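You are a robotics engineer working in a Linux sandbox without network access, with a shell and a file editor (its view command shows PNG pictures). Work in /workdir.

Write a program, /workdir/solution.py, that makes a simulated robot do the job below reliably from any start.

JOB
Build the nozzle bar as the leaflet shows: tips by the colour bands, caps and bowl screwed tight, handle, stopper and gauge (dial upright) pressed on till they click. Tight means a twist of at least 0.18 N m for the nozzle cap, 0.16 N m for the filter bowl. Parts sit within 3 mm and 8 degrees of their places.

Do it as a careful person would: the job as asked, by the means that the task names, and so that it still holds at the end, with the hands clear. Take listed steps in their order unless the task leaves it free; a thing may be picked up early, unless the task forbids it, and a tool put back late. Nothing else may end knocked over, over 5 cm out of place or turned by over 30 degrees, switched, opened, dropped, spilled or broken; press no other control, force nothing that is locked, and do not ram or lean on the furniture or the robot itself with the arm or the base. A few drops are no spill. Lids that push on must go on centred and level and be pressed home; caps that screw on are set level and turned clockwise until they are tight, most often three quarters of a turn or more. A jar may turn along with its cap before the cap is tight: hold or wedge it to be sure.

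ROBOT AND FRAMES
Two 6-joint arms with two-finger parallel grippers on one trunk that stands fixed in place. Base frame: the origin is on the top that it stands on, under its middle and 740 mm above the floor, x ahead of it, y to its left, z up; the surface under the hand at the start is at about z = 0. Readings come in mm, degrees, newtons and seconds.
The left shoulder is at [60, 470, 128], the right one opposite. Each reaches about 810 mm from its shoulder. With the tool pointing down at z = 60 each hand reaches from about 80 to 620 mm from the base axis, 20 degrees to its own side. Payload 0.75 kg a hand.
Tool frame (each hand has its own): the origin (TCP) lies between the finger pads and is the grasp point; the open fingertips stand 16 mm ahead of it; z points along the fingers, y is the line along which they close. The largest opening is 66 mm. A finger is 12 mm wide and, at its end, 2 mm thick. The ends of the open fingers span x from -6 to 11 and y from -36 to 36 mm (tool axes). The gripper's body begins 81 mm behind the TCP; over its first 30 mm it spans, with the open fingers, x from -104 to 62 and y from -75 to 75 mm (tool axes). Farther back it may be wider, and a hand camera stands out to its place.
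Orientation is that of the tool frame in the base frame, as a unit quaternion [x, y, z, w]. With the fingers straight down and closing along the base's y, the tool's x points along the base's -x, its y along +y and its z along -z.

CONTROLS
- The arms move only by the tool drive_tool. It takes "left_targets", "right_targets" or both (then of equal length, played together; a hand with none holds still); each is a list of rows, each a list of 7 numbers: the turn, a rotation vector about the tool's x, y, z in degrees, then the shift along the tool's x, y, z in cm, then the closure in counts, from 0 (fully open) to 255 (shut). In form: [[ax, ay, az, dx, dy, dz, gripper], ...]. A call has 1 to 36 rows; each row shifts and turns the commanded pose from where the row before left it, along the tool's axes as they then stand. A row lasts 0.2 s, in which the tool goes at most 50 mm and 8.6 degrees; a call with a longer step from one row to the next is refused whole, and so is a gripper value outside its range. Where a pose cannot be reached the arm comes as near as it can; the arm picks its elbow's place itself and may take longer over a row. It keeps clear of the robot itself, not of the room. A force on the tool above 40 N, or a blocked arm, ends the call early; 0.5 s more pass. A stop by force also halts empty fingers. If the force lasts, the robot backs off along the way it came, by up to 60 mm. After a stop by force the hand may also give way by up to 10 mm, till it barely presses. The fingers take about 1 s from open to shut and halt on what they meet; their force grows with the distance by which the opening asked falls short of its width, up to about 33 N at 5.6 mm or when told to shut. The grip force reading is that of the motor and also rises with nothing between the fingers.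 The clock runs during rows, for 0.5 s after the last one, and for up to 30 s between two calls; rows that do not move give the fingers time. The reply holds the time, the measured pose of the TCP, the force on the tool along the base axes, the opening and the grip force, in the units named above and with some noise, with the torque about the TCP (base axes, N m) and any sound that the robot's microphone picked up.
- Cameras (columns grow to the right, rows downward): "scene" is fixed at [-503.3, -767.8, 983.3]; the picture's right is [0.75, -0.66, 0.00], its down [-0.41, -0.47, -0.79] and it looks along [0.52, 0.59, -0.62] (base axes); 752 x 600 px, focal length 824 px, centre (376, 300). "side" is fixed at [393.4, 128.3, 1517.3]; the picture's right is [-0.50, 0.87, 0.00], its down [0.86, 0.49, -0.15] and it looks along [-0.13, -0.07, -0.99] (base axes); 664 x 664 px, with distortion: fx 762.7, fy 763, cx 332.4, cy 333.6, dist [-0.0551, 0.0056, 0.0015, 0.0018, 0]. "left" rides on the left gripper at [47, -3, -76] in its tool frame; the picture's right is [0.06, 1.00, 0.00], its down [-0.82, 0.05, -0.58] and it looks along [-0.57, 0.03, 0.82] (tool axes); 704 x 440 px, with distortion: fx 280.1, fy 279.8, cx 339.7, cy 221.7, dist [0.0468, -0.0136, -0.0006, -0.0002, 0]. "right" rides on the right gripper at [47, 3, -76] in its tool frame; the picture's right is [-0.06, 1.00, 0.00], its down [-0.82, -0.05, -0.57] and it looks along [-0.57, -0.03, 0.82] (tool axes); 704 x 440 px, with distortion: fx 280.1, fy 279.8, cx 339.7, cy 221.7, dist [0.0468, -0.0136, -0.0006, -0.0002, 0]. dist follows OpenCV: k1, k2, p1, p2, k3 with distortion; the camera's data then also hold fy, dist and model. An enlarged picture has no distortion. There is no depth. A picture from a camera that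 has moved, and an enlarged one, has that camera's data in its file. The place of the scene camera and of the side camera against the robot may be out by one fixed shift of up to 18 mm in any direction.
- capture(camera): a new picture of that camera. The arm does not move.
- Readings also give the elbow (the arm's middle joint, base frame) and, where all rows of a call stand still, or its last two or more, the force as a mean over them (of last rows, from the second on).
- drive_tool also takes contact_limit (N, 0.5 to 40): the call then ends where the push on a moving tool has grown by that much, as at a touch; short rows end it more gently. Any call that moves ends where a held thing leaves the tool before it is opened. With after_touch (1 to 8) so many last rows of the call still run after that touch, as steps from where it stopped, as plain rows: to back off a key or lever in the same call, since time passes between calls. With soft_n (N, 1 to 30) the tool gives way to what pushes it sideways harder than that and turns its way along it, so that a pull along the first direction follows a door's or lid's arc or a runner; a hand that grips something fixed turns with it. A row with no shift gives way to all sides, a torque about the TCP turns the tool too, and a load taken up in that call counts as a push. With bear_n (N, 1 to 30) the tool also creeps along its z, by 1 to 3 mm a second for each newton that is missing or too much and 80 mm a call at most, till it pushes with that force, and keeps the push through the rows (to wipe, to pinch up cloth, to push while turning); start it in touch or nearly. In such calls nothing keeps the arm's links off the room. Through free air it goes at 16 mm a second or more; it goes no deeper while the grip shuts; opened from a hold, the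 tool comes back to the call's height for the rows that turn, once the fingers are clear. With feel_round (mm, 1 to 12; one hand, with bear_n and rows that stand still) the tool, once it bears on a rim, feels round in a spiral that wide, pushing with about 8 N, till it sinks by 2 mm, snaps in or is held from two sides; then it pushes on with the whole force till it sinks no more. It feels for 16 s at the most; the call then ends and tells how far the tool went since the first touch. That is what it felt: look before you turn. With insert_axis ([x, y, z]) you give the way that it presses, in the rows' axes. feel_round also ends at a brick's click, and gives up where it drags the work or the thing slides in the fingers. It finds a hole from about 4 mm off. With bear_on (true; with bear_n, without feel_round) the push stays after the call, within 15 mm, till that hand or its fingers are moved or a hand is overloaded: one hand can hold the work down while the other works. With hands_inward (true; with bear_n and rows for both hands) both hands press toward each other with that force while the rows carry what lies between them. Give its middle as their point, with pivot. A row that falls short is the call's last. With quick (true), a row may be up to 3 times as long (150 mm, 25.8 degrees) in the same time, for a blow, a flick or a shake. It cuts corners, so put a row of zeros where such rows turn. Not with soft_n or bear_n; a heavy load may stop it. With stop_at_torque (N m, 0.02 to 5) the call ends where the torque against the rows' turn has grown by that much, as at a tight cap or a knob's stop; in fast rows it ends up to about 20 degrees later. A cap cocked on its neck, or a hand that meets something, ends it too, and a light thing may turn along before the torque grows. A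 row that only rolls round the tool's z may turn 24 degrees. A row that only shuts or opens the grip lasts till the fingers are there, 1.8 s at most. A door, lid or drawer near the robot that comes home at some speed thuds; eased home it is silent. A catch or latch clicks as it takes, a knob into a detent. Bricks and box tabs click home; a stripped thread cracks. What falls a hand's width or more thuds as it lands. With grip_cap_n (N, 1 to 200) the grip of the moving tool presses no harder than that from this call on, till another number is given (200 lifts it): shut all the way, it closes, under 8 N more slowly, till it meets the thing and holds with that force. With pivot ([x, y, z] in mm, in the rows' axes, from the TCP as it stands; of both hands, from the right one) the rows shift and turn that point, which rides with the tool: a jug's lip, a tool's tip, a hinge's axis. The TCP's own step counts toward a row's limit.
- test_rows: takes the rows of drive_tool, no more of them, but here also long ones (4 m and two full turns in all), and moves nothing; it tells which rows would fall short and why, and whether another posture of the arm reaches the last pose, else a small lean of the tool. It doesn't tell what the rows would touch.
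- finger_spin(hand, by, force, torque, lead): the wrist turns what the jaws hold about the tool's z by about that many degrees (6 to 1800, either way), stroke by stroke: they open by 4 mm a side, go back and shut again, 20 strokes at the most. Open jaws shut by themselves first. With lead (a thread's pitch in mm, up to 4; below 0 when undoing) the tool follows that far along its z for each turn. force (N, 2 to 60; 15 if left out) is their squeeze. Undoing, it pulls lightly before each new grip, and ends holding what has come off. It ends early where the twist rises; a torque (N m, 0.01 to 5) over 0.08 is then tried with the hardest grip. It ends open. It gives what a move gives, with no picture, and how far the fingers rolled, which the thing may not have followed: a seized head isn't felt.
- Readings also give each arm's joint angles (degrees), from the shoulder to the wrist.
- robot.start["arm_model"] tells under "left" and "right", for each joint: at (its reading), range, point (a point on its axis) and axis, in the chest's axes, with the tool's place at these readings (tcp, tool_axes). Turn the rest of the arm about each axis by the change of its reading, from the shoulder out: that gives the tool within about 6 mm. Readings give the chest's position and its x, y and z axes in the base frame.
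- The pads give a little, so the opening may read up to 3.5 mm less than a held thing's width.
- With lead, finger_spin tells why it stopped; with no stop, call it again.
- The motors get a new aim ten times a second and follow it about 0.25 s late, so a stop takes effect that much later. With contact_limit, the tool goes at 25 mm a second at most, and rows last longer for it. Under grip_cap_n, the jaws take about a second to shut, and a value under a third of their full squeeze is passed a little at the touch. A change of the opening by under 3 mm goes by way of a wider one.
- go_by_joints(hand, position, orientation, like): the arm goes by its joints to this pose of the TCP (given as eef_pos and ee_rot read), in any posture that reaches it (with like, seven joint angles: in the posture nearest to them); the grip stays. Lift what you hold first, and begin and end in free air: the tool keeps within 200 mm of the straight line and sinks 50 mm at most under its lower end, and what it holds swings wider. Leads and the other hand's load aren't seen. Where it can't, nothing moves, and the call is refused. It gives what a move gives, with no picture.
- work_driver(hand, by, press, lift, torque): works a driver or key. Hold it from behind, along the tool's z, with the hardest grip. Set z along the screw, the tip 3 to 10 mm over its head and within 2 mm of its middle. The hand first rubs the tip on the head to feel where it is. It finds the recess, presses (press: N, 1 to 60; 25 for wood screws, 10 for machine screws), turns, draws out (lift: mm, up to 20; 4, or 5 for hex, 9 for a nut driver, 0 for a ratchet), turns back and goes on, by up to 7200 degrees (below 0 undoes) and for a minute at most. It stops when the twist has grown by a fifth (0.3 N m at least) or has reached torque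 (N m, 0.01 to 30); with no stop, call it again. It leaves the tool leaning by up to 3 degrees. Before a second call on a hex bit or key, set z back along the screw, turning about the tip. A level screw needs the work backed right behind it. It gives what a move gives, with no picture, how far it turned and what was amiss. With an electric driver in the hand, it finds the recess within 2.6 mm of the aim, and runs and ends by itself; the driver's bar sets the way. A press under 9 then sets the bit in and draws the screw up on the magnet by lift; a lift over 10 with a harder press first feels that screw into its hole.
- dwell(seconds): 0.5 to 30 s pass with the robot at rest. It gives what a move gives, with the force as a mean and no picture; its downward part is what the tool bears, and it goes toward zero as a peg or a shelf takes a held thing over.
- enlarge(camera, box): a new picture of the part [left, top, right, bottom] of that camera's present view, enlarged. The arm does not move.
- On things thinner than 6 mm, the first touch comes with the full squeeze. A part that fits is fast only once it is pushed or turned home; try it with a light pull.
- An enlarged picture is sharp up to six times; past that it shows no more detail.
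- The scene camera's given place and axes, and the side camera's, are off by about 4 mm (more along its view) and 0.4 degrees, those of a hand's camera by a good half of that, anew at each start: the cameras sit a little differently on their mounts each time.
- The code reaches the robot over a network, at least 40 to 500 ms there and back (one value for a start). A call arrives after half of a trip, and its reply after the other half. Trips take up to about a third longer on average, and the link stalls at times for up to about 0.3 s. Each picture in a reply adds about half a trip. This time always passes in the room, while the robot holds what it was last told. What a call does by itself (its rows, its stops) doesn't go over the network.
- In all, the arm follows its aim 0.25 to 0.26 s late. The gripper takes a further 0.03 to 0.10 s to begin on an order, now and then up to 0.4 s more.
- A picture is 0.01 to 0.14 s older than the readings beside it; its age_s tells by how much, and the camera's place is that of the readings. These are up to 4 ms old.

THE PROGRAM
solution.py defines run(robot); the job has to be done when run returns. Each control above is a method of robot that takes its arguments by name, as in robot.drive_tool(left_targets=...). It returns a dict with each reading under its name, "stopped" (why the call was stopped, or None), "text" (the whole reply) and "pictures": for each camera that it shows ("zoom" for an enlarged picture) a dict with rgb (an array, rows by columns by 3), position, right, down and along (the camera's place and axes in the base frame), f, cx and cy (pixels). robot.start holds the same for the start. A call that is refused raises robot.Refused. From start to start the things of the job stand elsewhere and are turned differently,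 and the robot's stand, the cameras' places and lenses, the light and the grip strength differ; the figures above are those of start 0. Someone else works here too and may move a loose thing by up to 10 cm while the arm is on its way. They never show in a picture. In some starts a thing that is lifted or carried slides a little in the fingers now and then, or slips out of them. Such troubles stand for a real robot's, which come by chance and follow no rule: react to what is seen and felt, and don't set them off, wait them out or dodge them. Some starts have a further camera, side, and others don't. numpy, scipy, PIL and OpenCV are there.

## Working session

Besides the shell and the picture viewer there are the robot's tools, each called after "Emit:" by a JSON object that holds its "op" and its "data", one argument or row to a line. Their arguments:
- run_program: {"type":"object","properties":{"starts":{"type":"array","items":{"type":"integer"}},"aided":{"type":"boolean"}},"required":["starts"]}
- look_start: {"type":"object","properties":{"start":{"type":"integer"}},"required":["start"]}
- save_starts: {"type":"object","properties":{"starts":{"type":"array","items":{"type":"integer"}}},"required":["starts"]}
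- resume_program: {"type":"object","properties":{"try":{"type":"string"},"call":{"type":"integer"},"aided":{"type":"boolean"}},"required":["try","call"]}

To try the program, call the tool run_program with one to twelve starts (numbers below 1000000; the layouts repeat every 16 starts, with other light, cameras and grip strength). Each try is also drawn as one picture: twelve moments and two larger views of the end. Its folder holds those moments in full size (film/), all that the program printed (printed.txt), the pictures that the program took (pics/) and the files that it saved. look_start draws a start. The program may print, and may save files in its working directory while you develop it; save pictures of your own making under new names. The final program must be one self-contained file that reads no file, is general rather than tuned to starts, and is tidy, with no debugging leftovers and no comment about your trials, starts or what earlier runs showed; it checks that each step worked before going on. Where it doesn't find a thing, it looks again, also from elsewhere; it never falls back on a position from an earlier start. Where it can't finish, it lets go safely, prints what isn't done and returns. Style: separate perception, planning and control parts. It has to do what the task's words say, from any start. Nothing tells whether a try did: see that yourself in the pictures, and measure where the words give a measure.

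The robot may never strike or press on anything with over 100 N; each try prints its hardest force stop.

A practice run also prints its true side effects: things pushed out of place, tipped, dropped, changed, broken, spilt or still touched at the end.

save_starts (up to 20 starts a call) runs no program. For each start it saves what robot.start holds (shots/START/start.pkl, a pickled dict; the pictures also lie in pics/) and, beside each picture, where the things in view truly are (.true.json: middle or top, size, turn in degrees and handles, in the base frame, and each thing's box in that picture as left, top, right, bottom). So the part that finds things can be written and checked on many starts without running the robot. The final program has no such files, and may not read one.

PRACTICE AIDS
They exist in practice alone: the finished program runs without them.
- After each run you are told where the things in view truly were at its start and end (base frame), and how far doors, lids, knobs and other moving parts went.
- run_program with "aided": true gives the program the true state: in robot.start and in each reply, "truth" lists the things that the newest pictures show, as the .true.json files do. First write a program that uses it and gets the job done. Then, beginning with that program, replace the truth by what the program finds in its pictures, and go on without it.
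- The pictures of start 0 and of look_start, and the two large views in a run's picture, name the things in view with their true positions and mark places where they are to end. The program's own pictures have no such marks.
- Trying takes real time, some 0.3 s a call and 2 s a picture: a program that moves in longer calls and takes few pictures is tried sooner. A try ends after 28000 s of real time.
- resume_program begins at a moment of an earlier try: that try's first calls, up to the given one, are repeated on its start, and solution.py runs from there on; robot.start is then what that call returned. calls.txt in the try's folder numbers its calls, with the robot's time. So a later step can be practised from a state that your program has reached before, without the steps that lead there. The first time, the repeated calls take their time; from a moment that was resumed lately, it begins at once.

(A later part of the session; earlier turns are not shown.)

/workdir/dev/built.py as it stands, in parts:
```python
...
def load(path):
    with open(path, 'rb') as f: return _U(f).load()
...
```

Emit:
{"op": "run_program", "data": {
  "starts": [304,305,306,307,308,309,310,311,314,315,316,318]
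}}

```text
start 304: the program ran to its end; ended at 1294 s after 885 calls; force stops 0; side effects: none; picture: runs/040_start304/film.png
truly, at the start (base frame, mm): strainer middle [107.0, 161.0, 16.0], turned 35.0 degrees; strainer middle [453.0, 75.0, 16.0], turned 58.0 degrees; strainer middle [138.0, 17.0, 16.0], turned 44.0 degrees; strainer middle [268.0, -390.0, 16.0], turned 162.0 degrees; blue nozzle tip middle [310.0, 233.0, 13.0], turned 104.0 degrees; blue nozzle tip middle [298.0, -90.0, 13.0], turned -14.0 degrees; yellow nozzle tip middle [318.0, 185.0, 13.0], turned 144.0 degrees; yellow nozzle tip middle [185.0, 16.0, 13.0], turned -104.0 degrees; filter screen middle [446.0, 262.0, 29.0], turned -154.0 degrees; nozzle cap middle [219.0, 457.0, 12.0], turned -47.0 degrees; nozzle cap middle [313.0, 363.0, 12.0], turned -161.0 degrees; nozzle cap middle [297.0, -269.0, 12.0], turned 55.0 degrees; nozzle cap middle [147.0, -261.0, 12.0], turned -154.0 degrees; filter bowl middle [405.0, 519.0, 30.0], turned -80.0 degrees; valve handle middle [415.0, -152.0, 8.0], turned 41.0 degrees; pressure gauge middle [323.0, 50.0, 20.0], turned -85.0 degrees
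truly, at the end (base frame, mm): strainer middle [370.0, 200.0, 70.0], turned 120.0 degrees; strainer middle [371.0, 129.0, 70.0], turned 60.0 degrees; strainer middle [370.0, 61.0, 70.0], turned 99.0 degrees; strainer middle [370.0, -9.0, 70.0], turned 137.0 degrees; blue nozzle tip middle [370.0, 200.0, 92.0], turned 150.0 degrees; blue nozzle tip middle [369.0, -9.0, 92.0], turned -49.0 degrees; yellow nozzle tip middle [371.0, 129.0, 92.0], turned 143.0 degrees; yellow nozzle tip middle [370.0, 60.0, 92.0], turned -84.0 degrees; filter screen middle [370.0, 340.0, 85.0], turned -133.0 degrees; nozzle cap middle [370.0, 130.0, 80.0], turned -121.0 degrees; nozzle cap middle [370.0, 200.0, 80.0], turned -168.0 degrees; nozzle cap middle [370.0, -10.0, 80.0], turned 9.0 degrees; nozzle cap middle [370.0, 60.0, 80.0], turned -178.0 degrees; filter bowl middle [370.0, 340.0, 88.0], turned -111.0 degrees; valve handle middle [370.0, 265.0, 72.0], turned 90.0 degrees; pressure gauge middle [370.0, -80.0, 74.0], turned -90.0 degrees
The nozzle bar is built.

start 305: the program ran to its end; ended at 1532 s after 927 calls; force stops 0; side effects: none; picture: runs/040_start305/film.png
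truly, at the start (base frame, mm): strainer middle [129.0, 112.0, 16.0], turned 7.0 degrees; strainer middle [209.0, 145.0, 16.0], turned 136.0 degrees; strainer middle [369.0, 68.0, 16.0], turned 86.0 degrees; strainer middle [135.0, -316.0, 16.0], turned -153.0 degrees; blue nozzle tip middle [220.0, 249.0, 13.0], turned -84.0 degrees; blue nozzle tip middle [256.0, -114.0, 13.0], turned 144.0 degrees; yellow nozzle tip middle [341.0, 220.0, 13.0], turned -10.0 degrees; yellow nozzle tip middle [346.0, -39.0, 13.0], turned 173.0 degrees; filter screen middle [432.0, 523.0, 29.0], turned 138.0 degrees; nozzle cap middle [452.0, 350.0, 12.0], turned -76.0 degrees; nozzle cap middle [447.0, 444.0, 12.0], turned -46.0 degrees; nozzle cap middle [207.0, -201.0, 12.0], turned 132.0 degrees; nozzle cap middle [190.0, -316.0, 12.0], turned -12.0 degrees; filter bowl middle [601.0, 341.0, 30.0], turned -142.0 degrees; valve handle middle [342.0, -284.0, 8.0], turned -170.0 degrees; pressure gauge middle [203.0, 70.0, 20.0], turned 105.0 degrees
truly, at the end (base frame, mm): strainer middle [420.0, 11.0, 70.0], turned 43.0 degrees; strainer middle [420.0, 151.0, 70.0], turned -154.0 degrees; strainer middle [420.0, 80.0, 70.0], turned 90.0 degrees; strainer middle [419.0, -61.0, 70.0], turned 152.0 degrees; blue nozzle tip middle [420.0, 151.0, 92.0], turned -28.0 degrees; blue nozzle tip middle [420.0, -60.0, 92.0], turned 141.0 degrees; yellow nozzle tip middle [420.0, 79.0, 92.0], turned -19.0 degrees; yellow nozzle tip middle [419.0, 10.0, 92.0], turned 159.0 degrees; filter screen middle [419.0, 291.0, 85.0], turned 133.0 degrees; nozzle cap middle [420.0, 80.0, 80.0], turned -123.0 degrees; nozzle cap middle [420.0, 150.0, 80.0], turned -55.0 degrees; nozzle cap middle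 [420.0, 10.0, 80.0], turned -34.0 degrees; nozzle cap middle [420.0, -60.0, 80.0], turned -58.0 degrees; filter bowl middle [420.0, 290.0, 88.0], turned -157.0 degrees; valve handle middle [420.0, 215.0, 72.0], turned -90.0 degrees; pressure gauge middle [420.0, -130.0, 74.0], turned -90.0 degrees
The nozzle bar is built.

start 306: the program ran to its end; ended at 1358 s after 940 calls; force stops 0; side effects: none; picture: runs/040_start306/film.png
truly, at the start (base frame, mm): strainer middle [127.0, 296.0, 16.0], turned -30.0 degrees; strainer middle [513.0, 374.0, 16.0], turned 2.0 degrees; strainer middle [214.0, 88.0, 16.0], turned 142.0 degrees; strainer middle [357.0, -131.0, 16.0], turned -150.0 degrees; blue nozzle tip middle [357.0, 135.0, 13.0], turned 48.0 degrees; blue nozzle tip middle [208.0, -208.0, 13.0], turned -91.0 degrees; yellow nozzle tip middle [251.0, 44.0, 13.0], turned -132.0 degrees; yellow nozzle tip middle [217.0, -142.0, 13.0], turned -96.0 degrees; filter screen middle [350.0, -1.0, 29.0], turned -43.0 degrees; nozzle cap middle [189.0, 255.0, 12.0], turned -101.0 degrees; nozzle cap middle [328.0, 399.0, 12.0], turned 133.0 degrees; nozzle cap middle [217.0, -258.0, 12.0], turned 2.0 degrees; nozzle cap middle [140.0, -325.0, 12.0], turned -43.0 degrees; filter bowl middle [374.0, 294.0, 30.0], turned 72.0 degrees; valve handle middle [504.0, -331.0, 8.0], turned -148.0 degrees; pressure gauge middle [295.0, -45.0, 26.0], turned -90.0 degrees
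truly, at the end (base frame, mm): strainer middle [420.0, -20.0, 70.0], turned 121.0 degrees; strainer middle [420.0, 50.0, 70.0], turned -30.0 degrees; strainer middle [421.0, -90.0, 70.0], turned 65.0 degrees; strainer middle [420.0, -161.0, 70.0], turned -164.0 degrees; blue nozzle tip middle [420.0, 50.0, 92.0], turned 93.0 degrees; blue nozzle tip middle [420.0, -160.0, 92.0], turned -114.0 degrees; yellow nozzle tip middle [420.0, -20.0, 92.0], turned -114.0 degrees; yellow nozzle tip middle [421.0, -90.0, 92.0], turned -134.0 degrees; filter screen middle [421.0, 190.0, 85.0], turned 8.0 degrees; nozzle cap middle [420.0, -20.0, 80.0], turned -173.0 degrees; nozzle cap middle [420.0, 50.0, 80.0], turned 129.0 degrees; nozzle cap middle [420.0, -90.0, 80.0], turned 56.0 degrees; nozzle cap middle [420.0, -160.0, 80.0], turned -140.0 degrees; filter bowl middle [420.0, 190.0, 88.0], turned 64.0 degrees; valve handle middle [420.0, 115.0, 72.0], turned -90.0 degrees; pressure gauge middle [420.0, -230.0, 74.0], turned -90.0 degrees
The nozzle bar is built.

start 307: the program ran to its end; ended at 1516 s after 989 calls; force stops 0; side effects: none; picture: runs/040_start307/film.png
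truly, at the start (base frame, mm): strainer middle [307.0, 353.0, 16.0], turned 177.0 degrees; strainer middle [382.0, 153.0, 16.0], turned 116.0 degrees; strainer middle [583.0, -207.0, 16.0], turned -3.0 degrees; strainer middle [464.0, -53.0, 16.0], turned 4.0 degrees; blue nozzle tip middle [235.0, 193.0, 13.0], turned -173.0 degrees; blue nozzle tip middle [239.0, -68.0, 13.0], turned 138.0 degrees; yellow nozzle tip middle [333.0, 161.0, 13.0], turned 21.0 degrees; yellow nozzle tip middle [365.0, -27.0, 13.0], turned -55.0 degrees; filter screen middle [492.0, 213.0, 29.0], turned 2.0 degrees; nozzle cap middle [114.0, 349.0, 12.0], turned -75.0 degrees; nozzle cap middle [346.0, 494.0, 12.0], turned 66.0 degrees; nozzle cap middle [306.0, -271.0, 12.0], turned -6.0 degrees; nozzle cap middle [301.0, -331.0, 12.0], turned 6.0 degrees; filter bowl middle [540.0, 459.0, 30.0], turned -105.0 degrees; valve handle middle [537.0, -298.0, 8.0], turned -68.0 degrees; pressure gauge middle [380.0, 27.0, 20.0], turned -1.0 degrees
truly, at the end (base frame, mm): strainer middle [419.0, 150.0, 70.0], turned -161.0 degrees; strainer middle [421.0, 80.0, 70.0], turned 110.0 degrees; strainer middle [420.0, -61.0, 70.0], turned -25.0 degrees; strainer middle [419.0, 9.0, 70.0], turned 45.0 degrees; blue nozzle tip middle [420.0, 151.0, 92.0], turned -122.0 degrees; blue nozzle tip middle [420.0, -60.0, 92.0], turned 75.0 degrees; yellow nozzle tip middle [421.0, 80.0, 92.0], turned 22.0 degrees; yellow nozzle tip middle [420.0, 10.0, 92.0], turned -99.0 degrees; filter screen middle [420.0, 291.0, 85.0], turned 20.0 degrees; nozzle cap middle [420.0, 80.0, 80.0], turned 170.0 degrees; nozzle cap middle [420.0, 150.0, 80.0], turned 32.0 degrees; nozzle cap middle [420.0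, 10.0, 80.0], turned -20.0 degrees; nozzle cap middle [420.0, -60.0, 80.0], turned -78.0 degrees; filter bowl middle [420.0, 290.0, 88.0], turned -130.0 degrees; valve handle middle [420.0, 215.0, 72.0], turned 90.0 degrees; pressure gauge middle [420.0, -130.0, 74.0], turned -90.0 degrees
blue tip 1: the blue tip isn't where it was
nozzle cap 4: stopped in row 10 (right hand): the held thing left the tool; the commanded pose is now the measured one
The nozzle bar is built.

start 308: the program ran to its end; ended at 1514 s after 962 calls; force stops 0; side effects: none; picture: runs/040_start308/film.png
truly, at the start (base frame, mm): strainer middle [474.0, 166.0, 16.0], turned -166.0 degrees; strainer middle [614.0, 296.0, 16.0], turned 82.0 degrees; strainer middle [261.0, -349.0, 16.0], turned 150.0 degrees; strainer middle [478.0, -76.0, 16.0], turned -13.0 degrees; blue nozzle tip middle [359.0, 208.0, 13.0], turned 39.0 degrees; blue nozzle tip middle [260.0, -119.0, 13.0], turned -90.0 degrees; yellow nozzle tip middle [295.0, 155.0, 25.0], turned -90.0 degrees; yellow nozzle tip middle [342.0, -56.0, 13.0], turned -120.0 degrees; filter screen middle [493.0, -1.0, 29.0], turned 146.0 degrees; nozzle cap middle [121.0, 343.0, 12.0], turned 128.0 degrees; nozzle cap middle [272.0, 413.0, 12.0], turned -21.0 degrees; nozzle cap middle [271.0, -246.0, 12.0], turned -83.0 degrees; nozzle cap middle [369.0, -334.0, 12.0], turned -173.0 degrees; filter bowl middle [498.0, 403.0, 30.0], turned -94.0 degrees; valve handle middle [456.0, -292.0, 8.0], turned 96.0 degrees; pressure gauge middle [181.0, 46.0, 20.0], turned -27.0 degrees
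truly, at the end (base frame, mm): strainer middle [420.0, 80.0, 70.0], turned 179.0 degrees; strainer middle [419.0, 150.0, 70.0], turned 93.0 degrees; strainer middle [420.0, -60.0, 70.0], turned 116.0 degrees; strainer middle [420.0, 10.0, 70.0], turned -40.0 degrees; blue nozzle tip middle [419.0, 150.0, 92.0], turned 74.0 degrees; blue nozzle tip middle [420.0, -60.0, 92.0], turned -91.0 degrees; yellow nozzle tip middle [420.0, 80.0, 92.0], turned -85.0 degrees; yellow nozzle tip middle [420.0, 9.0, 92.0], turned -107.0 degrees; filter screen middle [419.0, 291.0, 85.0], turned 176.0 degrees; nozzle cap middle [420.0, 80.0, 80.0], turned 176.0 degrees; nozzle cap middle [420.0, 150.0, 80.0], turned -35.0 degrees; nozzle cap middle [420.0, 10.0, 80.0], turned 120.0 degrees; nozzle cap middle [420.0, -60.0, 80.0], turned 93.0 degrees; filter bowl middle [420.0, 290.0, 88.0], turned -99.0 degrees; valve handle middle [420.0, 215.0, 72.0], turned 90.0 degrees; pressure gauge middle [420.0, -130.0, 74.0], turned -90.0 degrees
The nozzle bar is built.

start 309: the program ran to its end; ended at 1250 s after 860 calls; force stops 0; side effects: none; picture: runs/040_start309/film.png
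truly, at the start (base frame, mm): strainer middle [154.0, 159.0, 16.0], turned 98.0 degrees; strainer middle [327.0, 316.0, 16.0], turned -120.0 degrees; strainer middle [186.0, -163.0, 16.0], turned 49.0 degrees; strainer middle [410.0, 10.0, 16.0], turned -6.0 degrees; blue nozzle tip middle [201.0, 180.0, 13.0], turned 101.0 degrees; blue nozzle tip middle [286.0, -148.0, 13.0], turned -12.0 degrees; yellow nozzle tip middle [203.0, 90.0, 13.0], turned -61.0 degrees; yellow nozzle tip middle [179.0, -120.0, 13.0], turned -126.0 degrees; filter screen middle [418.0, 105.0, 29.0], turned 166.0 degrees; nozzle cap middle [67.0, 254.0, 12.0], turned -31.0 degrees; nozzle cap middle [197.0, 357.0, 12.0], turned -28.0 degrees; nozzle cap middle [113.0, -183.0, 12.0], turned -66.0 degrees; nozzle cap middle [389.0, -443.0, 12.0], turned -144.0 degrees; filter bowl middle [475.0, 425.0, 30.0], turned -1.0 degrees; valve handle middle [367.0, -323.0, 8.0], turned 127.0 degrees; pressure gauge middle [245.0, 5.0, 26.0], turned -90.0 degrees
truly, at the end (base frame, mm): strainer middle [369.0, 31.0, 70.0], turned 148.0 degrees; strainer middle [370.0, 100.0, 70.0], turned -95.0 degrees; strainer middle [370.0, -110.0, 70.0], turned 44.0 degrees; strainer middle [370.0, -39.0, 70.0], turned -4.0 degrees; blue nozzle tip middle [370.0, 100.0, 92.0], turned 114.0 degrees; blue nozzle tip middle [370.0, -109.0, 92.0], turned -15.0 degrees; yellow nozzle tip middle [370.0, 31.0, 92.0], turned -47.0 degrees; yellow nozzle tip middle [370.0, -39.0, 92.0], turned 173.0 degrees; filter screen middle [369.0, 240.0, 85.0], turned 174.0 degrees; nozzle cap middle [370.0, 30.0, 80.0], turned -60.0 degrees; nozzle cap middle [370.0, 100.0, 80.0], turned -7.0 degrees; nozzle cap middle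 [370.0, -40.0, 80.0], turned -151.0 degrees; nozzle cap middle [370.0, -110.0, 80.0], turned -175.0 degrees; filter bowl middle [370.0, 240.0, 88.0], turned -47.0 degrees; valve handle middle [370.0, 165.0, 72.0], turned 90.0 degrees; pressure gauge middle [370.0, -180.0, 74.0], turned -90.0 degrees
The nozzle bar is built.

start 310: the program ran to its end; ended at 1347 s after 965 calls; force stops 0; side effects: none; picture: runs/040_start310/film.png
truly, at the start (base frame, mm): strainer middle [324.0, 277.0, 16.0], turned 109.0 degrees; strainer middle [560.0, 167.0, 16.0], turned 87.0 degrees; strainer middle [357.0, -162.0, 16.0], turned 179.0 degrees; strainer middle [232.0, -243.0, 16.0], turned 95.0 degrees; blue nozzle tip middle [196.0, 182.0, 13.0], turned 125.0 degrees; blue nozzle tip middle [222.0, -158.0, 13.0], turned 49.0 degrees; yellow nozzle tip middle [295.0, 105.0, 25.0], turned -90.0 degrees; yellow nozzle tip middle [238.0, -95.0, 13.0], turned -11.0 degrees; filter screen middle [422.0, 385.0, 29.0], turned 97.0 degrees; nozzle cap middle [498.0, 157.0, 12.0], turned 166.0 degrees; nozzle cap middle [494.0, 271.0, 12.0], turned 69.0 degrees; nozzle cap middle [264.0, -331.0, 12.0], turned -101.0 degrees; nozzle cap middle [173.0, -337.0, 12.0], turned 140.0 degrees; filter bowl middle [497.0, 352.0, 30.0], turned -100.0 degrees; valve handle middle [347.0, -408.0, 8.0], turned -116.0 degrees; pressure gauge middle [210.0, 60.0, 20.0], turned 10.0 degrees
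truly, at the end (base frame, mm): strainer middle [419.0, 100.0, 70.0], turned 97.0 degrees; strainer middle [420.0, 30.0, 70.0], turned 89.0 degrees; strainer middle [420.0, -111.0, 70.0], turned 179.0 degrees; strainer middle [420.0, -40.0, 70.0], turned 46.0 degrees; blue nozzle tip middle [419.0, 100.0, 92.0], turned 159.0 degrees; blue nozzle tip middle [420.0, -111.0, 92.0], turned 30.0 degrees; yellow nozzle tip middle [420.0, 31.0, 92.0], turned -85.0 degrees; yellow nozzle tip middle [421.0, -40.0, 92.0], turned -68.0 degrees; filter screen middle [419.0, 240.0, 85.0], turned 92.0 degrees; nozzle cap middle [420.0, 30.0, 80.0], turned -162.0 degrees; nozzle cap middle [420.0, 100.0, 80.0], turned -14.0 degrees; nozzle cap middle [420.0, -110.0, 80.0], turned 179.0 degrees; nozzle cap middle [420.0, -40.0, 80.0], turned 32.0 degrees; filter bowl middle [420.0, 240.0, 88.0], turned -117.0 degrees; valve handle middle [420.0, 165.0, 72.0], turned -91.0 degrees; pressure gauge middle [420.0, -180.0, 74.0], turned -90.0 degrees
The nozzle bar is built.

start 311: the program ran to its end; ended at 1558 s after 981 calls; force stops 0; side effects: none; picture: runs/040_start311/film.png
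truly, at the start (base frame, mm): strainer middle [162.0, 319.0, 16.0], turned 11.0 degrees; strainer middle [307.0, 129.0, 16.0], turned -140.0 degrees; strainer middle [325.0, 65.0, 16.0], turned 140.0 degrees; strainer middle [434.0, 220.0, 16.0], turned -175.0 degrees; blue nozzle tip middle [165.0, 253.0, 13.0], turned 67.0 degrees; blue nozzle tip middle [245.0, -35.0, 25.0], turned -90.0 degrees; yellow nozzle tip middle [152.0, 208.0, 13.0], turned -180.0 degrees; yellow nozzle tip middle [165.0, -6.0, 13.0], turned -65.0 degrees; filter screen middle [205.0, 448.0, 29.0], turned 65.0 degrees; nozzle cap middle [290.0, 434.0, 12.0], turned -172.0 degrees; nozzle cap middle [386.0, 531.0, 12.0], turned 127.0 degrees; nozzle cap middle [176.0, -202.0, 12.0], turned -46.0 degrees; nozzle cap middle [318.0, -348.0, 12.0], turned 133.0 degrees; filter bowl middle [318.0, 361.0, 30.0], turned 30.0 degrees; valve handle middle [454.0, -287.0, 8.0], turned 167.0 degrees; pressure gauge middle [132.0, 125.0, 20.0], turned 88.0 degrees
truly, at the end (base frame, mm): strainer middle [370.0, 129.0, 70.0], turned 64.0 degrees; strainer middle [370.0, 59.0, 70.0], turned -141.0 degrees; strainer middle [370.0, -9.0, 70.0], turned 126.0 degrees; strainer middle [369.0, 200.0, 70.0], turned -150.0 degrees; blue nozzle tip middle [370.0, 199.0, 92.0], turned 103.0 degrees; blue nozzle tip middle [370.0, -9.0, 92.0], turned -164.0 degrees; yellow nozzle tip middle [370.0, 129.0, 92.0], turned -161.0 degrees; yellow nozzle tip middle [370.0, 59.0, 92.0], turned -44.0 degrees; filter screen middle [370.0, 340.0, 85.0], turned 66.0 degrees; nozzle cap middle [370.0, 130.0, 80.0], turned 89.0 degrees; nozzle cap middle [370.0, 200.0, 80.0], turned 73.0 degrees; nozzle cap middle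 [370.0, 60.0, 80.0], turned -119.0 degrees; nozzle cap middle [370.0, -10.0, 80.0], turned 103.0 degrees; filter bowl middle [370.0, 340.0, 88.0], turned 84.0 degrees; valve handle middle [370.0, 265.0, 72.0], turned -90.0 degrees; pressure gauge middle [370.0, -80.0, 74.0], turned -89.0 degrees
The nozzle bar is built.

start 314: the program ran to its end; ended at 1529 s after 1020 calls; force stops 0; side effects: none; picture: runs/040_start314/film.png
truly, at the start (base frame, mm): strainer middle [379.0, 235.0, 16.0], turned 56.0 degrees; strainer middle [349.0, 297.0, 16.0], turned 100.0 degrees; strainer middle [194.0, -27.0, 16.0], turned 84.0 degrees; strainer middle [205.0, 107.0, 16.0], turned -120.0 degrees; blue nozzle tip middle [238.0, 241.0, 13.0], turned -111.0 degrees; blue nozzle tip middle [363.0, -60.0, 13.0], turned -56.0 degrees; yellow nozzle tip middle [361.0, 194.0, 13.0], turned 81.0 degrees; yellow nozzle tip middle [327.0, -9.0, 13.0], turned 109.0 degrees; filter screen middle [445.0, 400.0, 29.0], turned -146.0 degrees; nozzle cap middle [273.0, 399.0, 12.0], turned 6.0 degrees; nozzle cap middle [387.0, 465.0, 12.0], turned 57.0 degrees; nozzle cap middle [210.0, -219.0, 12.0], turned -21.0 degrees; nozzle cap middle [340.0, -321.0, 12.0], turned 165.0 degrees; filter bowl middle [453.0, 548.0, 30.0], turned -122.0 degrees; valve handle middle [382.0, -393.0, 8.0], turned -150.0 degrees; pressure gauge middle [460.0, 100.0, 20.0], turned 35.0 degrees
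truly, at the end (base frame, mm): strainer middle [420.0, 130.0, 70.0], turned 67.0 degrees; strainer middle [419.0, 200.0, 70.0], turned 122.0 degrees; strainer middle [420.0, -10.0, 70.0], turned 56.0 degrees; strainer middle [421.0, 60.0, 70.0], turned -102.0 degrees; blue nozzle tip middle [420.0, 200.0, 92.0], turned -68.0 degrees; blue nozzle tip middle [420.0, -10.0, 92.0], turned -65.0 degrees; yellow nozzle tip middle [420.0, 129.0, 92.0], turned 94.0 degrees; yellow nozzle tip middle [421.0, 60.0, 92.0], turned 100.0 degrees; filter screen middle [421.0, 339.0, 85.0], turned -156.0 degrees; nozzle cap middle [420.0, 130.0, 80.0], turned -95.0 degrees; nozzle cap middle [420.0, 200.0, 80.0], turned 36.0 degrees; nozzle cap middle [420.0, 60.0, 80.0], turned -34.0 degrees; nozzle cap middle [420.0, -10.0, 80.0], turned 14.0 degrees; filter bowl middle [420.0, 340.0, 88.0], turned -154.0 degrees; valve handle middle [420.0, 265.0, 72.0], turned -91.0 degrees; pressure gauge middle [420.0, -80.0, 74.0], turned -89.0 degrees
yellow tip 3: the yellow tip isn't where it was
The nozzle bar is built.

start 315: the program ran to its end; ended at 1560 s after 970 calls; force stops 0; side effects: none; picture: runs/040_start315/film.png
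truly, at the start (base frame, mm): strainer middle [165.0, 277.0, 16.0], turned -146.0 degrees; strainer middle [462.0, -157.0, 16.0], turned -76.0 degrees; strainer middle [155.0, -246.0, 16.0], turned -144.0 degrees; strainer middle [110.0, -113.0, 16.0], turned 20.0 degrees; blue nozzle tip middle [348.0, 132.0, 13.0], turned -72.0 degrees; blue nozzle tip middle [236.0, -186.0, 13.0], turned -67.0 degrees; yellow nozzle tip middle [248.0, 87.0, 8.0], turned -143.0 degrees; yellow nozzle tip middle [347.0, -120.0, 13.0], turned -137.0 degrees; filter screen middle [454.0, -49.0, 29.0], turned -5.0 degrees; nozzle cap middle [280.0, 258.0, 12.0], turned 147.0 degrees; nozzle cap middle [188.0, 341.0, 12.0], turned -142.0 degrees; nozzle cap middle [426.0, -358.0, 12.0], turned -178.0 degrees; nozzle cap middle [396.0, -477.0, 12.0], turned 13.0 degrees; filter bowl middle [404.0, 341.0, 30.0], turned -95.0 degrees; valve handle middle [617.0, -357.0, 8.0], turned 75.0 degrees; pressure gauge middle [229.0, -29.0, 20.0], turned 178.0 degrees
truly, at the end (base frame, mm): strainer middle [419.0, 50.0, 70.0], turned 89.0 degrees; strainer middle [420.0, -160.0, 70.0], turned -74.0 degrees; strainer middle [419.0, -91.0, 70.0], turned 153.0 degrees; strainer middle [420.0, -20.0, 70.0], turned -15.0 degrees; blue nozzle tip middle [420.0, 50.0, 92.0], turned -25.0 degrees; blue nozzle tip middle [421.0, -160.0, 92.0], turned -85.0 degrees; yellow nozzle tip middle [420.0, -21.0, 92.0], turned -10.0 degrees; yellow nozzle tip middle [420.0, -90.0, 92.0], turned -173.0 degrees; filter screen middle [420.0, 191.0, 85.0], turned 98.0 degrees; nozzle cap middle [420.0, 50.0, 80.0], turned 172.0 degrees; nozzle cap middle [420.0, -20.0, 80.0], turned -2.0 degrees; nozzle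 cap middle [420.0, -160.0, 80.0], turned -97.0 degrees; nozzle cap middle [420.0, -90.0, 80.0], turned -48.0 degrees; filter bowl middle [420.0, 190.0, 88.0], turned -173.0 degrees; valve handle middle [420.0, 115.0, 72.0], turned 90.0 degrees; pressure gauge middle [420.0, -230.0, 74.0], turned -91.0 degrees
The nozzle bar is built.

start 316: the program ran to its end; ended at 2135 s after 1253 calls; force stops 0; side effects: none; picture: runs/040_start316/film.png
truly, at the start (base frame, mm): strainer middle [364.0, 60.0, 16.0], turned 21.0 degrees; strainer middle [374.0, -38.0, 16.0], turned -48.0 degrees; strainer middle [451.0, 170.0, 16.0], turned -117.0 degrees; strainer middle [353.0, 133.0, 16.0], turned 176.0 degrees; blue nozzle tip middle [249.0, 204.0, 13.0], turned 138.0 degrees; blue nozzle tip middle [202.0, -137.0, 13.0], turned -86.0 degrees; yellow nozzle tip middle [295.0, 155.0, 25.0], turned -90.0 degrees; yellow nozzle tip middle [212.0, -55.0, 13.0], turned 89.0 degrees; filter screen middle [359.0, 282.0, 29.0], turned 125.0 degrees; nozzle cap middle [177.0, 217.0, 12.0], turned -169.0 degrees; nozzle cap middle [254.0, 364.0, 12.0], turned -95.0 degrees; nozzle cap middle [246.0, -265.0, 12.0], turned 62.0 degrees; nozzle cap middle [82.0, -214.0, 12.0], turned 35.0 degrees; filter bowl middle [469.0, 318.0, 30.0], turned 65.0 degrees; valve handle middle [460.0, -295.0, 8.0], turned 21.0 degrees; pressure gauge middle [215.0, 34.0, 20.0], turned -28.0 degrees
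truly, at the end (base frame, mm): strainer middle [420.0, 10.0, 70.0], turned 30.0 degrees; strainer middle [420.0, -59.0, 70.0], turned -58.0 degrees; strainer middle [420.0, 149.0, 70.0], turned -121.0 degrees; strainer middle [419.0, 80.0, 70.0], turned 178.0 degrees; blue nozzle tip middle [420.0, 149.0, 92.0], turned 145.0 degrees; blue nozzle tip middle [420.0, -60.0, 92.0], turned -126.0 degrees; yellow nozzle tip middle [419.0, 80.0, 92.0], turned -84.0 degrees; yellow nozzle tip middle [420.0, 10.0, 92.0], turned 110.0 degrees; filter screen middle [420.0, 289.0, 85.0], turned 160.0 degrees; nozzle cap middle [420.0, 80.0, 80.0], turned 148.0 degrees; nozzle cap middle [420.0, 150.0, 80.0], turned -80.0 degrees; nozzle cap middle [420.0, -60.0, 80.0], turned -83.0 degrees; nozzle cap middle [420.0, 10.0, 80.0], turned -28.0 degrees; filter bowl middle [420.0, 290.0, 88.0], turned 57.0 degrees; valve handle middle [420.0, 215.0, 72.0], turned 89.0 degrees; pressure gauge middle [420.0, -130.0, 74.0], turned -89.0 degrees
nozzle cap 3: the fingers haven't got the nozzle cap as they should
nozzle cap 4: the hand is blocked
nozzle cap 4: the hand is blocked
nozzle cap 4: the nozzle cap isn't tight and home yet
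nozzle cap 4: stopped in row 17 (left hand): the arm was blocked; the commanded pose is now the measured one
nozzle cap 4: stopped in row 12 (left hand): the arm was blocked; the commanded pose is now the measured one
nozzle cap 4: stopped in row 12 (left hand): the arm was blocked; the commanded pose is now the measured one
The nozzle bar is built.

start 318: the program ran to its end; ended at 1465 s after 914 calls; force stops 0; side effects: none; picture: runs/040_start318/film.png
truly, at the start (base frame, mm): strainer middle [236.0, 384.0, 16.0], turned 110.0 degrees; strainer middle [322.0, 266.0, 16.0], turned -68.0 degrees; strainer middle [135.0, -372.0, 16.0], turned -59.0 degrees; strainer middle [338.0, -137.0, 16.0], turned -45.0 degrees; blue nozzle tip middle [50.0, 149.0, 13.0], turned 178.0 degrees; blue nozzle tip middle [68.0, -156.0, 13.0], turned 88.0 degrees; yellow nozzle tip middle [107.0, 116.0, 13.0], turned 51.0 degrees; yellow nozzle tip middle [70.0, -94.0, 13.0], turned -128.0 degrees; filter screen middle [6.0, 192.0, 29.0], turned 139.0 degrees; nozzle cap middle [158.0, 289.0, 12.0], turned 53.0 degrees; nozzle cap middle [92.0, 333.0, 12.0], turned -76.0 degrees; nozzle cap middle [-14.0, -263.0, 12.0], turned 168.0 degrees; nozzle cap middle [138.0, -309.0, 12.0], turned -27.0 degrees; filter bowl middle [374.0, 398.0, 30.0], turned 87.0 degrees; valve handle middle [209.0, -309.0, 8.0], turned 126.0 degrees; pressure gauge middle [218.0, -73.0, 15.0], turned 77.0 degrees
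truly, at the end (base frame, mm): strainer middle [270.0, 100.0, 70.0], turned 135.0 degrees; strainer middle [270.0, 29.0, 70.0], turned -96.0 degrees; strainer middle [270.0, -110.0, 70.0], turned -114.0 degrees; strainer middle [270.0, -40.0, 70.0], turned -94.0 degrees; blue nozzle tip middle [270.0, 100.0, 92.0], turned -93.0 degrees; blue nozzle tip middle [270.0, -110.0, 92.0], turned 60.0 degrees; yellow nozzle tip middle [270.0, 29.0, 92.0], turned 52.0 degrees; yellow nozzle tip middle [270.0, -40.0, 92.0], turned 144.0 degrees; filter screen middle [269.0, 240.0, 85.0], turned -105.0 degrees; nozzle cap middle [270.0, 100.0, 80.0], turned 97.0 degrees; nozzle cap middle [270.0, 30.0, 80.0], turned -19.0 degrees; nozzle cap middle [270.0, -40.0, 80.0], turned 167.0 degrees; nozzle cap middle [270.0, -110.0, 80.0], turned -74.0 degrees; filter bowl middle [270.0, 240.0, 88.0], turned 49.0 degrees; valve handle middle [270.0, 165.0, 72.0], turned -89.0 degrees; pressure gauge middle [270.0, -180.0, 74.0], turned -90.0 degrees
The nozzle bar is built.
```

```bash
cd /workdir; ls runs/040_start316 runs/040_start316/film; ls runs/040_start316/pics | wc -l; ls runs/040_start316/pics | sed -n '1,6p;280,290p'; grep -v -E "s (drive_tool|enlarge|capture|test_rows)$" runs/040_start316/calls.txt | head -30; cat runs/040_start316/printed.txt; grep -c "blocked" runs/03*/log.txt | grep -v ":0"
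```

```text
runs/040_start316:
calls.txt
film
film.png
pics
printed.txt
solution.py

runs/040_start316/film:
00_0s.png
01_58s.png
02_125s.png
03_199s.png
04_312s.png
05_479s.png
06_767s.png
07_947s.png
08_1166s.png
09_1433s.png
10_1765s.png
11_2135s.png
532
000_left.json
000_left.png
000_right.json
000_right.png
000_scene.json
000_scene.png
291_zoom.png
294_left.json
294_left.png
295_zoom.json
295_zoom.png
299_zoom.json
299_zoom.png
304_zoom.json
304_zoom.png
306_zoom.json
306_zoom.png
nozzle cap 3: the fingers haven't got the nozzle cap as they should
nozzle cap 4: the hand is blocked
nozzle cap 4: the hand is blocked
nozzle cap 4: the nozzle cap isn't tight and home yet
nozzle cap 4: stopped in row 17 (left hand): the arm was blocked; the commanded pose is now the measured one
nozzle cap 4: stopped in row 12 (left hand): the arm was blocked; the commanded pose is now the measured one
nozzle cap 4: stopped in row 12 (left hand): the arm was blocked; the commanded pose is now the measured one
The nozzle bar is built.
runs/035_start202/log.txt:2
runs/036_start134/log.txt:1
```

View /workdir/runs/040_start316/film.png

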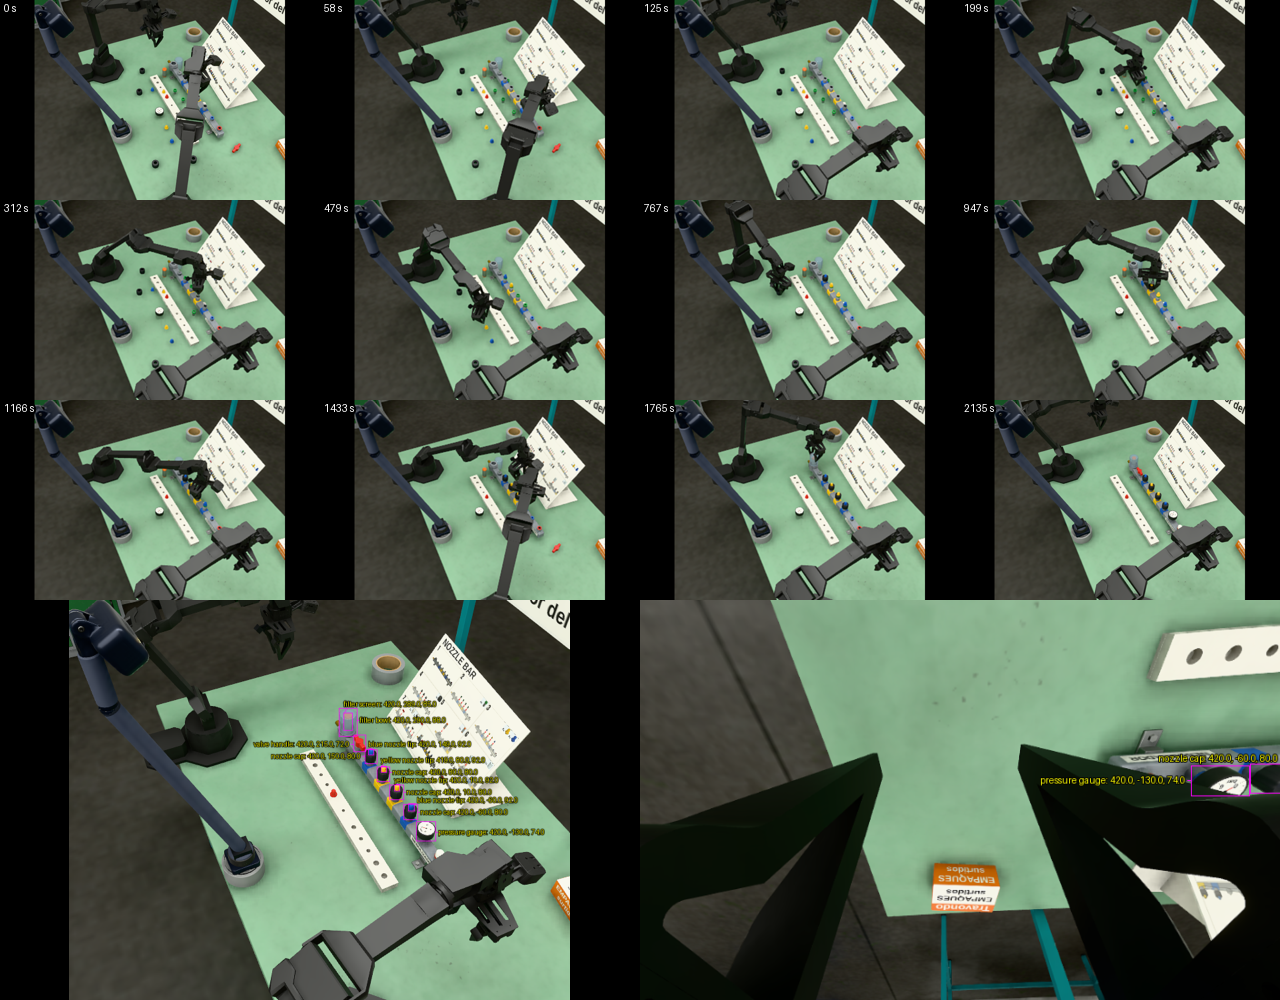

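View /workdir/runs/040_start316/film/09_1433s.png

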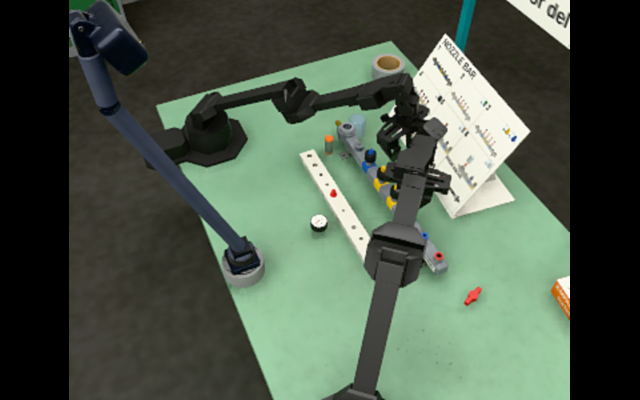

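```bash
cd /workdir/runs/040_start316; cat pics/294_left.json | head -c 700; echo; python3 - <<'EOF'
import json,glob,re
calls=[l.split() for l in open('calls.txt')]
pic=[c for c in calls if c[3] in('capture','enlarge')]
fs=sorted(f for f in glob.glob('pics/*.json') if not f.startswith('pics/000'))
print(len(pic),len(fs),fs[0],fs[-1],pic[0],pic[-1])
prev=0
for c,f in zip(pic,fs):
    if 1100<float(c[1])<1680:
        j=json.load(open(f)); print(c[0],c[1],f[5:-5],[round(v) for v in j['position']],[round(v,2) for v in j['along']], 'drives',int(c[0])-prev-1)
    prev=int(c[0])
EOF
```

```text
{"position": [161.7, -2.1, 139.8], "right": [0.6277, 0.7784, 0.0146], "down": [0.5254, -0.4375, 0.7297], "along": [0.5744, -0.4504, -0.6836], "f": 280.1, "cx": 339.7, "cy": 221.7, "fy": 279.8, "dist": [0.0468, -0.0136, -0.0006, -0.0002, 0], "model": "radial", "age_s": 0.024}
262 262 pics/003_zoom.json pics/992_zoom.json ['3', '4.5', 's', 'enlarge'] ['1252', '2131.1', 's', 'enlarge']
687 1213.5 354_zoom [376, -59, 184] [0.57, -0.03, -0.82] drives 58
691 1220.2 357_zoom [376, -58, 219] [0.57, -0.03, -0.82] drives 3
692 1221.3 361_left [212, 387, 147] [0.5, -0.22, -0.84] drives 0
694 1224.9 362_zoom [212, 387, 147] [0.5, -0.22, -0.84] drives 1
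698 1231.6 364_zoom [215, 384, 124] [0.51, -0.22, -0.83] drives 3
701 1236.2 370_zoom [213, 384, 136] [0.5, -0.21, -0.84] drives 2
708 1244.2 372_zoom [378, 144, 214] [0.54, 0.1, -0.83] drives 6
715 1252.2 374_zoom [378, 146, 206] [0.55, 0.09, -0.83] drives 6
722 1259.8 382_zoom [380, 146, 196] [0.54, 0.1, -0.84] drives 6
731 1270.3 386_zoom [378, 146, 188] [0.54, 0.09, -0.84] drives 8
738 1278.0 388_zoom [378, 146, 179] [0.52, 0.1, -0.85] drives 6
745 1285.1 390_zoom [380, 145, 178] [0.53, 0.09, -0.84] drives 6
752 1292.2 400_zoom [379, 145, 179] [0.54, 0.1, -0.84] drives 6
761 1302.1 410_zoom [377, 147, 169] [0.55, 0.09, -0.83] drives 8
768 1309.8 414_zoom [377, 146, 204] [0.55, 0.09, -0.83] drives 6
775 1317.0 417_left [377, 146, 215] [0.55, 0.09, -0.83] drives 6
782 1324.7 419_zoom [377, 146, 192] [0.56, 0.08, -0.83] drives 6
796 1345.1 458_zoom [398, 115, 193] [0.3, 0.49, -0.82] drives 13
797 1345.6 460_left [140, 198, 149] [0.5, 0.3, -0.82] drives 0
813 1375.5 461_zoom [140, 198, 149] [0.5, 0.3, -0.82] drives 15
817 1382.2 463_zoom [141, 198, 120] [0.49, 0.31, -0.82] drives 3
818 1383.0 470_zoom [141, 201, 134] [0.48, 0.31, -0.82] drives 0
820 1387.0 472_zoom [378, 81, 217] [0.53, 0.04, -0.85] drives 1
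827 1397.6 476_zoom [377, 81, 205] [0.55, 0.03, -0.84] drives 6
830 1404.5 479_zoom [376, 81, 210] [0.56, 0.02, -0.83] drives 2
831 1405.2 486_zoom [377, 81, 205] [0.56, 0.03, -0.83] drives 0
835 1410.1 490_zoom [378, 80, 195] [0.55, 0.04, -0.84] drives 3
836 1410.8 493_zoom [378, 79, 191] [0.54, 0.05, -0.84] drives 0
838 1413.5 503_zoom [378, 80, 194] [0.54, 0.05, -0.84] drives 1
839 1414.2 507_zoom [379, 78, 177] [0.53, 0.07, -0.85] drives 0
846 1422.7 514_zoom [377, 81, 179] [0.56, 0.03, -0.83] drives 6
847 1423.4 523_zoom [376, 82, 181] [0.55, 0.04, -0.83] drives 0
850 1426.6 528_zoom [376, 82, 179] [0.55, 0.04, -0.83] drives 2
851 1427.3 533_zoom [378, 81, 177] [0.56, 0.03, -0.83] drives 0
854 1432.5 541_zoom [378, 80, 170] [0.55, 0.04, -0.84] drives 2
855 1433.3 544_zoom [378, 80, 204] [0.54, 0.05, -0.84] drives 0
859 1437.8 547_left [378, 81, 215] [0.56, 0.03, -0.83] drives 3
860 1438.5 549_zoom [377, 81, 193] [0.56, 0.03, -0.83] drives 0
862 1441.4 592_zoom [389, 50, 189] [0.4, 0.42, -0.81] drives 1
863 1442.1 596_right [73, -292, 131] [0.13, 0.72, -0.68] drives 0
871 1453.1 597_zoom [73, -292, 131] [0.13, 0.72, -0.68] drives 7
872 1453.9 599_zoom [70, -283, 109] [0.14, 0.73, -0.67] drives 0
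880 1463.5 603_zoom [72, -280, 123] [0.13, 0.73, -0.67] drives 7
881 1464.3 605_zoom [379, -40, 200] [0.47, 0.56, -0.68] drives 0
884 1468.5 612_zoom [377, -43, 194] [0.48, 0.56, -0.67] drives 2
888 1473.1 620_zoom [378, -42, 193] [0.5, 0.56, -0.66] drives 3
890 1475.7 626_zoom [379, -40, 182] [0.49, 0.55, -0.68] drives 1
931 1533.2 635_zoom [380, -41, 178] [0.49, 0.54, -0.68] drives 40
944 1562.3 639_zoom [377, -42, 174] [0.5, 0.56, -0.66] drives 12
946 1565.9 644_zoom [377, -43, 166] [0.49, 0.55, -0.67] drives 1
994 1666.0 645_right [377, -43, 166] [0.49, 0.55, -0.67] drives 47
998 1677.8 647_zoom [378, -41, 165] [0.49, 0.56, -0.67] drives 3
999 1679.2 648_right [378, -41, 165] [0.49, 0.56, -0.67] drives 0
```

```bash
cd /workdir/runs/040_start316; python3 - <<'EOF'
import json,glob,re
calls=[l.split() for l in open('calls.txt')]
pic=[c for c in calls if c[3] in('capture','enlarge')]
fs=sorted((f for f in glob.glob('pics/*.json') if not f.startswith('pics/000')),key=lambda f:int(f[5:].split('_')[0]))
prev=0
for c,f in zip(pic,fs):
    if 1150<float(c[1])<1720:
        j=json.load(open(f)); print(c[0],c[1],f[5:-5],[round(v) for v in j['position']],[round(v,2) for v in j['along']], 'drives',int(c[0])-prev-1)
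    prev=int(c[0])
EOF
```

```text
687 1213.5 743_zoom [410, 59, 161] [0.14, -0.53, -0.83] drives 58
691 1220.2 747_right [207, -288, 146] [0.51, 0.24, -0.83] drives 3
692 1221.3 748_zoom [207, -288, 146] [0.51, 0.24, -0.83] drives 0
694 1224.9 750_zoom [206, -285, 121] [0.51, 0.26, -0.82] drives 1
698 1231.6 755_zoom [206, -286, 136] [0.51, 0.25, -0.82] drives 3
701 1236.2 758_zoom [353, -91, 221] [0.55, 0.03, -0.83] drives 2
708 1244.2 765_zoom [353, -90, 222] [0.55, 0.03, -0.83] drives 6
715 1252.2 772_zoom [354, -90, 222] [0.55, 0.03, -0.83] drives 6
722 1259.8 779_zoom [354, -89, 222] [0.56, 0.04, -0.83] drives 6
731 1270.3 788_zoom [350, -90, 235] [0.57, 0.06, -0.82] drives 8
738 1278.0 795_zoom [363, -76, 230] [0.58, 0.05, -0.81] drives 6
745 1285.1 802_zoom [363, -76, 230] [0.58, 0.04, -0.81] drives 6
752 1292.2 809_zoom [364, -76, 229] [0.58, 0.04, -0.81] drives 6
761 1302.1 819_zoom [363, -76, 229] [0.58, 0.04, -0.81] drives 8
768 1309.8 826_zoom [365, -74, 228] [0.58, 0.04, -0.81] drives 6
775 1317.0 833_zoom [365, -74, 228] [0.58, 0.04, -0.81] drives 6
782 1324.7 840_zoom [365, -74, 228] [0.58, 0.04, -0.81] drives 6
796 1345.1 854_right [97, -116, 154] [0.56, 0.09, -0.82] drives 13
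797 1345.6 855_zoom [97, -116, 154] [0.56, 0.09, -0.82] drives 0
813 1375.5 872_right [127, -78, 244] [0.43, -0.39, -0.81] drives 15
817 1382.2 876_right [95, -76, 146] [0.39, -0.44, -0.81] drives 3
818 1383.0 877_zoom [95, -76, 146] [0.39, -0.45, -0.81] drives 0
820 1387.0 879_zoom [98, -77, 118] [0.4, -0.45, -0.8] drives 1
827 1397.6 886_zoom [96, -76, 133] [0.39, -0.45, -0.8] drives 6
830 1404.5 889_zoom [376, -90, 209] [0.39, 0.42, -0.82] drives 2
831 1405.2 890_right [376, -90, 210] [0.39, 0.42, -0.82] drives 0
835 1410.1 894_zoom [384, -96, 201] [0.43, 0.41, -0.8] drives 3
836 1410.8 895_right [384, -96, 201] [0.43, 0.41, -0.8] drives 0
838 1413.5 897_zoom [384, -96, 189] [0.42, 0.39, -0.82] drives 1
839 1414.2 898_right [384, -96, 189] [0.42, 0.39, -0.82] drives 0
846 1422.7 905_zoom [384, -98, 188] [0.43, 0.41, -0.8] drives 6
847 1423.4 906_right [384, -98, 188] [0.43, 0.41, -0.8] drives 0
850 1426.6 909_zoom [385, -98, 189] [0.43, 0.42, -0.8] drives 2
851 1427.3 910_right [385, -98, 189] [0.43, 0.42, -0.8] drives 0
854 1432.5 913_zoom [386, -97, 187] [0.44, 0.42, -0.8] drives 2
855 1433.3 914_right [386, -97, 187] [0.44, 0.42, -0.8] drives 0
859 1437.8 919_zoom [385, -98, 188] [0.43, 0.42, -0.8] drives 3
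860 1438.5 920_right [385, -98, 189] [0.43, 0.42, -0.8] drives 0
862 1441.4 922_zoom [386, -96, 174] [0.42, 0.4, -0.81] drives 1
863 1442.1 923_right [386, -96, 174] [0.42, 0.4, -0.81] drives 0
871 1453.1 931_zoom [386, -97, 178] [0.42, 0.41, -0.81] drives 7
872 1453.9 932_right [386, -97, 180] [0.42, 0.41, -0.81] drives 0
880 1463.5 940_zoom [387, -96, 169] [0.41, 0.4, -0.82] drives 7
881 1464.3 941_right [387, -96, 169] [0.41, 0.4, -0.82] drives 0
884 1468.5 944_zoom [388, -96, 205] [0.4, 0.4, -0.82] drives 2
888 1473.1 948_right [389, -96, 215] [0.41, 0.4, -0.82] drives 3
890 1475.7 950_zoom [387, -95, 191] [0.42, 0.4, -0.81] drives 1
931 1533.2 992_zoom [405, -105, 166] [0.12, 0.57, -0.81] drives 40
944 1562.3 1005_right [408, -112, 216] [0.16, 0.57, -0.81] drives 12
946 1565.9 1007_zoom [408, -108, 190] [0.17, 0.56, -0.81] drives 1
994 1666.0 1056_zoom [452, -99, 193] [-0.38, 0.47, -0.8] drives 47
998 1677.8 1061_left [320, 307, 177] [0.48, -0.24, -0.84] drives 3
999 1679.2 1062_zoom [320, 307, 177] [0.48, -0.24, -0.84] drives 0
1002 1684.2 1065_zoom [322, 303, 155] [0.49, -0.26, -0.83] drives 2
1007 1692.2 1070_zoom [321, 306, 168] [0.48, -0.25, -0.84] drives 4
1009 1695.7 1072_zoom [379, 285, 219] [0.53, 0.09, -0.84] drives 1
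1016 1704.2 1079_zoom [380, 286, 204] [0.54, 0.09, -0.84] drives 6
1018 1706.3 1081_zoom [379, 285, 204] [0.54, 0.08, -0.84] drives 1
1021 1711.1 1084_zoom [384, 283, 187] [0.51, 0.09, -0.85] drives 2
1024 1716.2 1087_zoom [385, 282, 220] [0.5, 0.1, -0.86] drives 2
```

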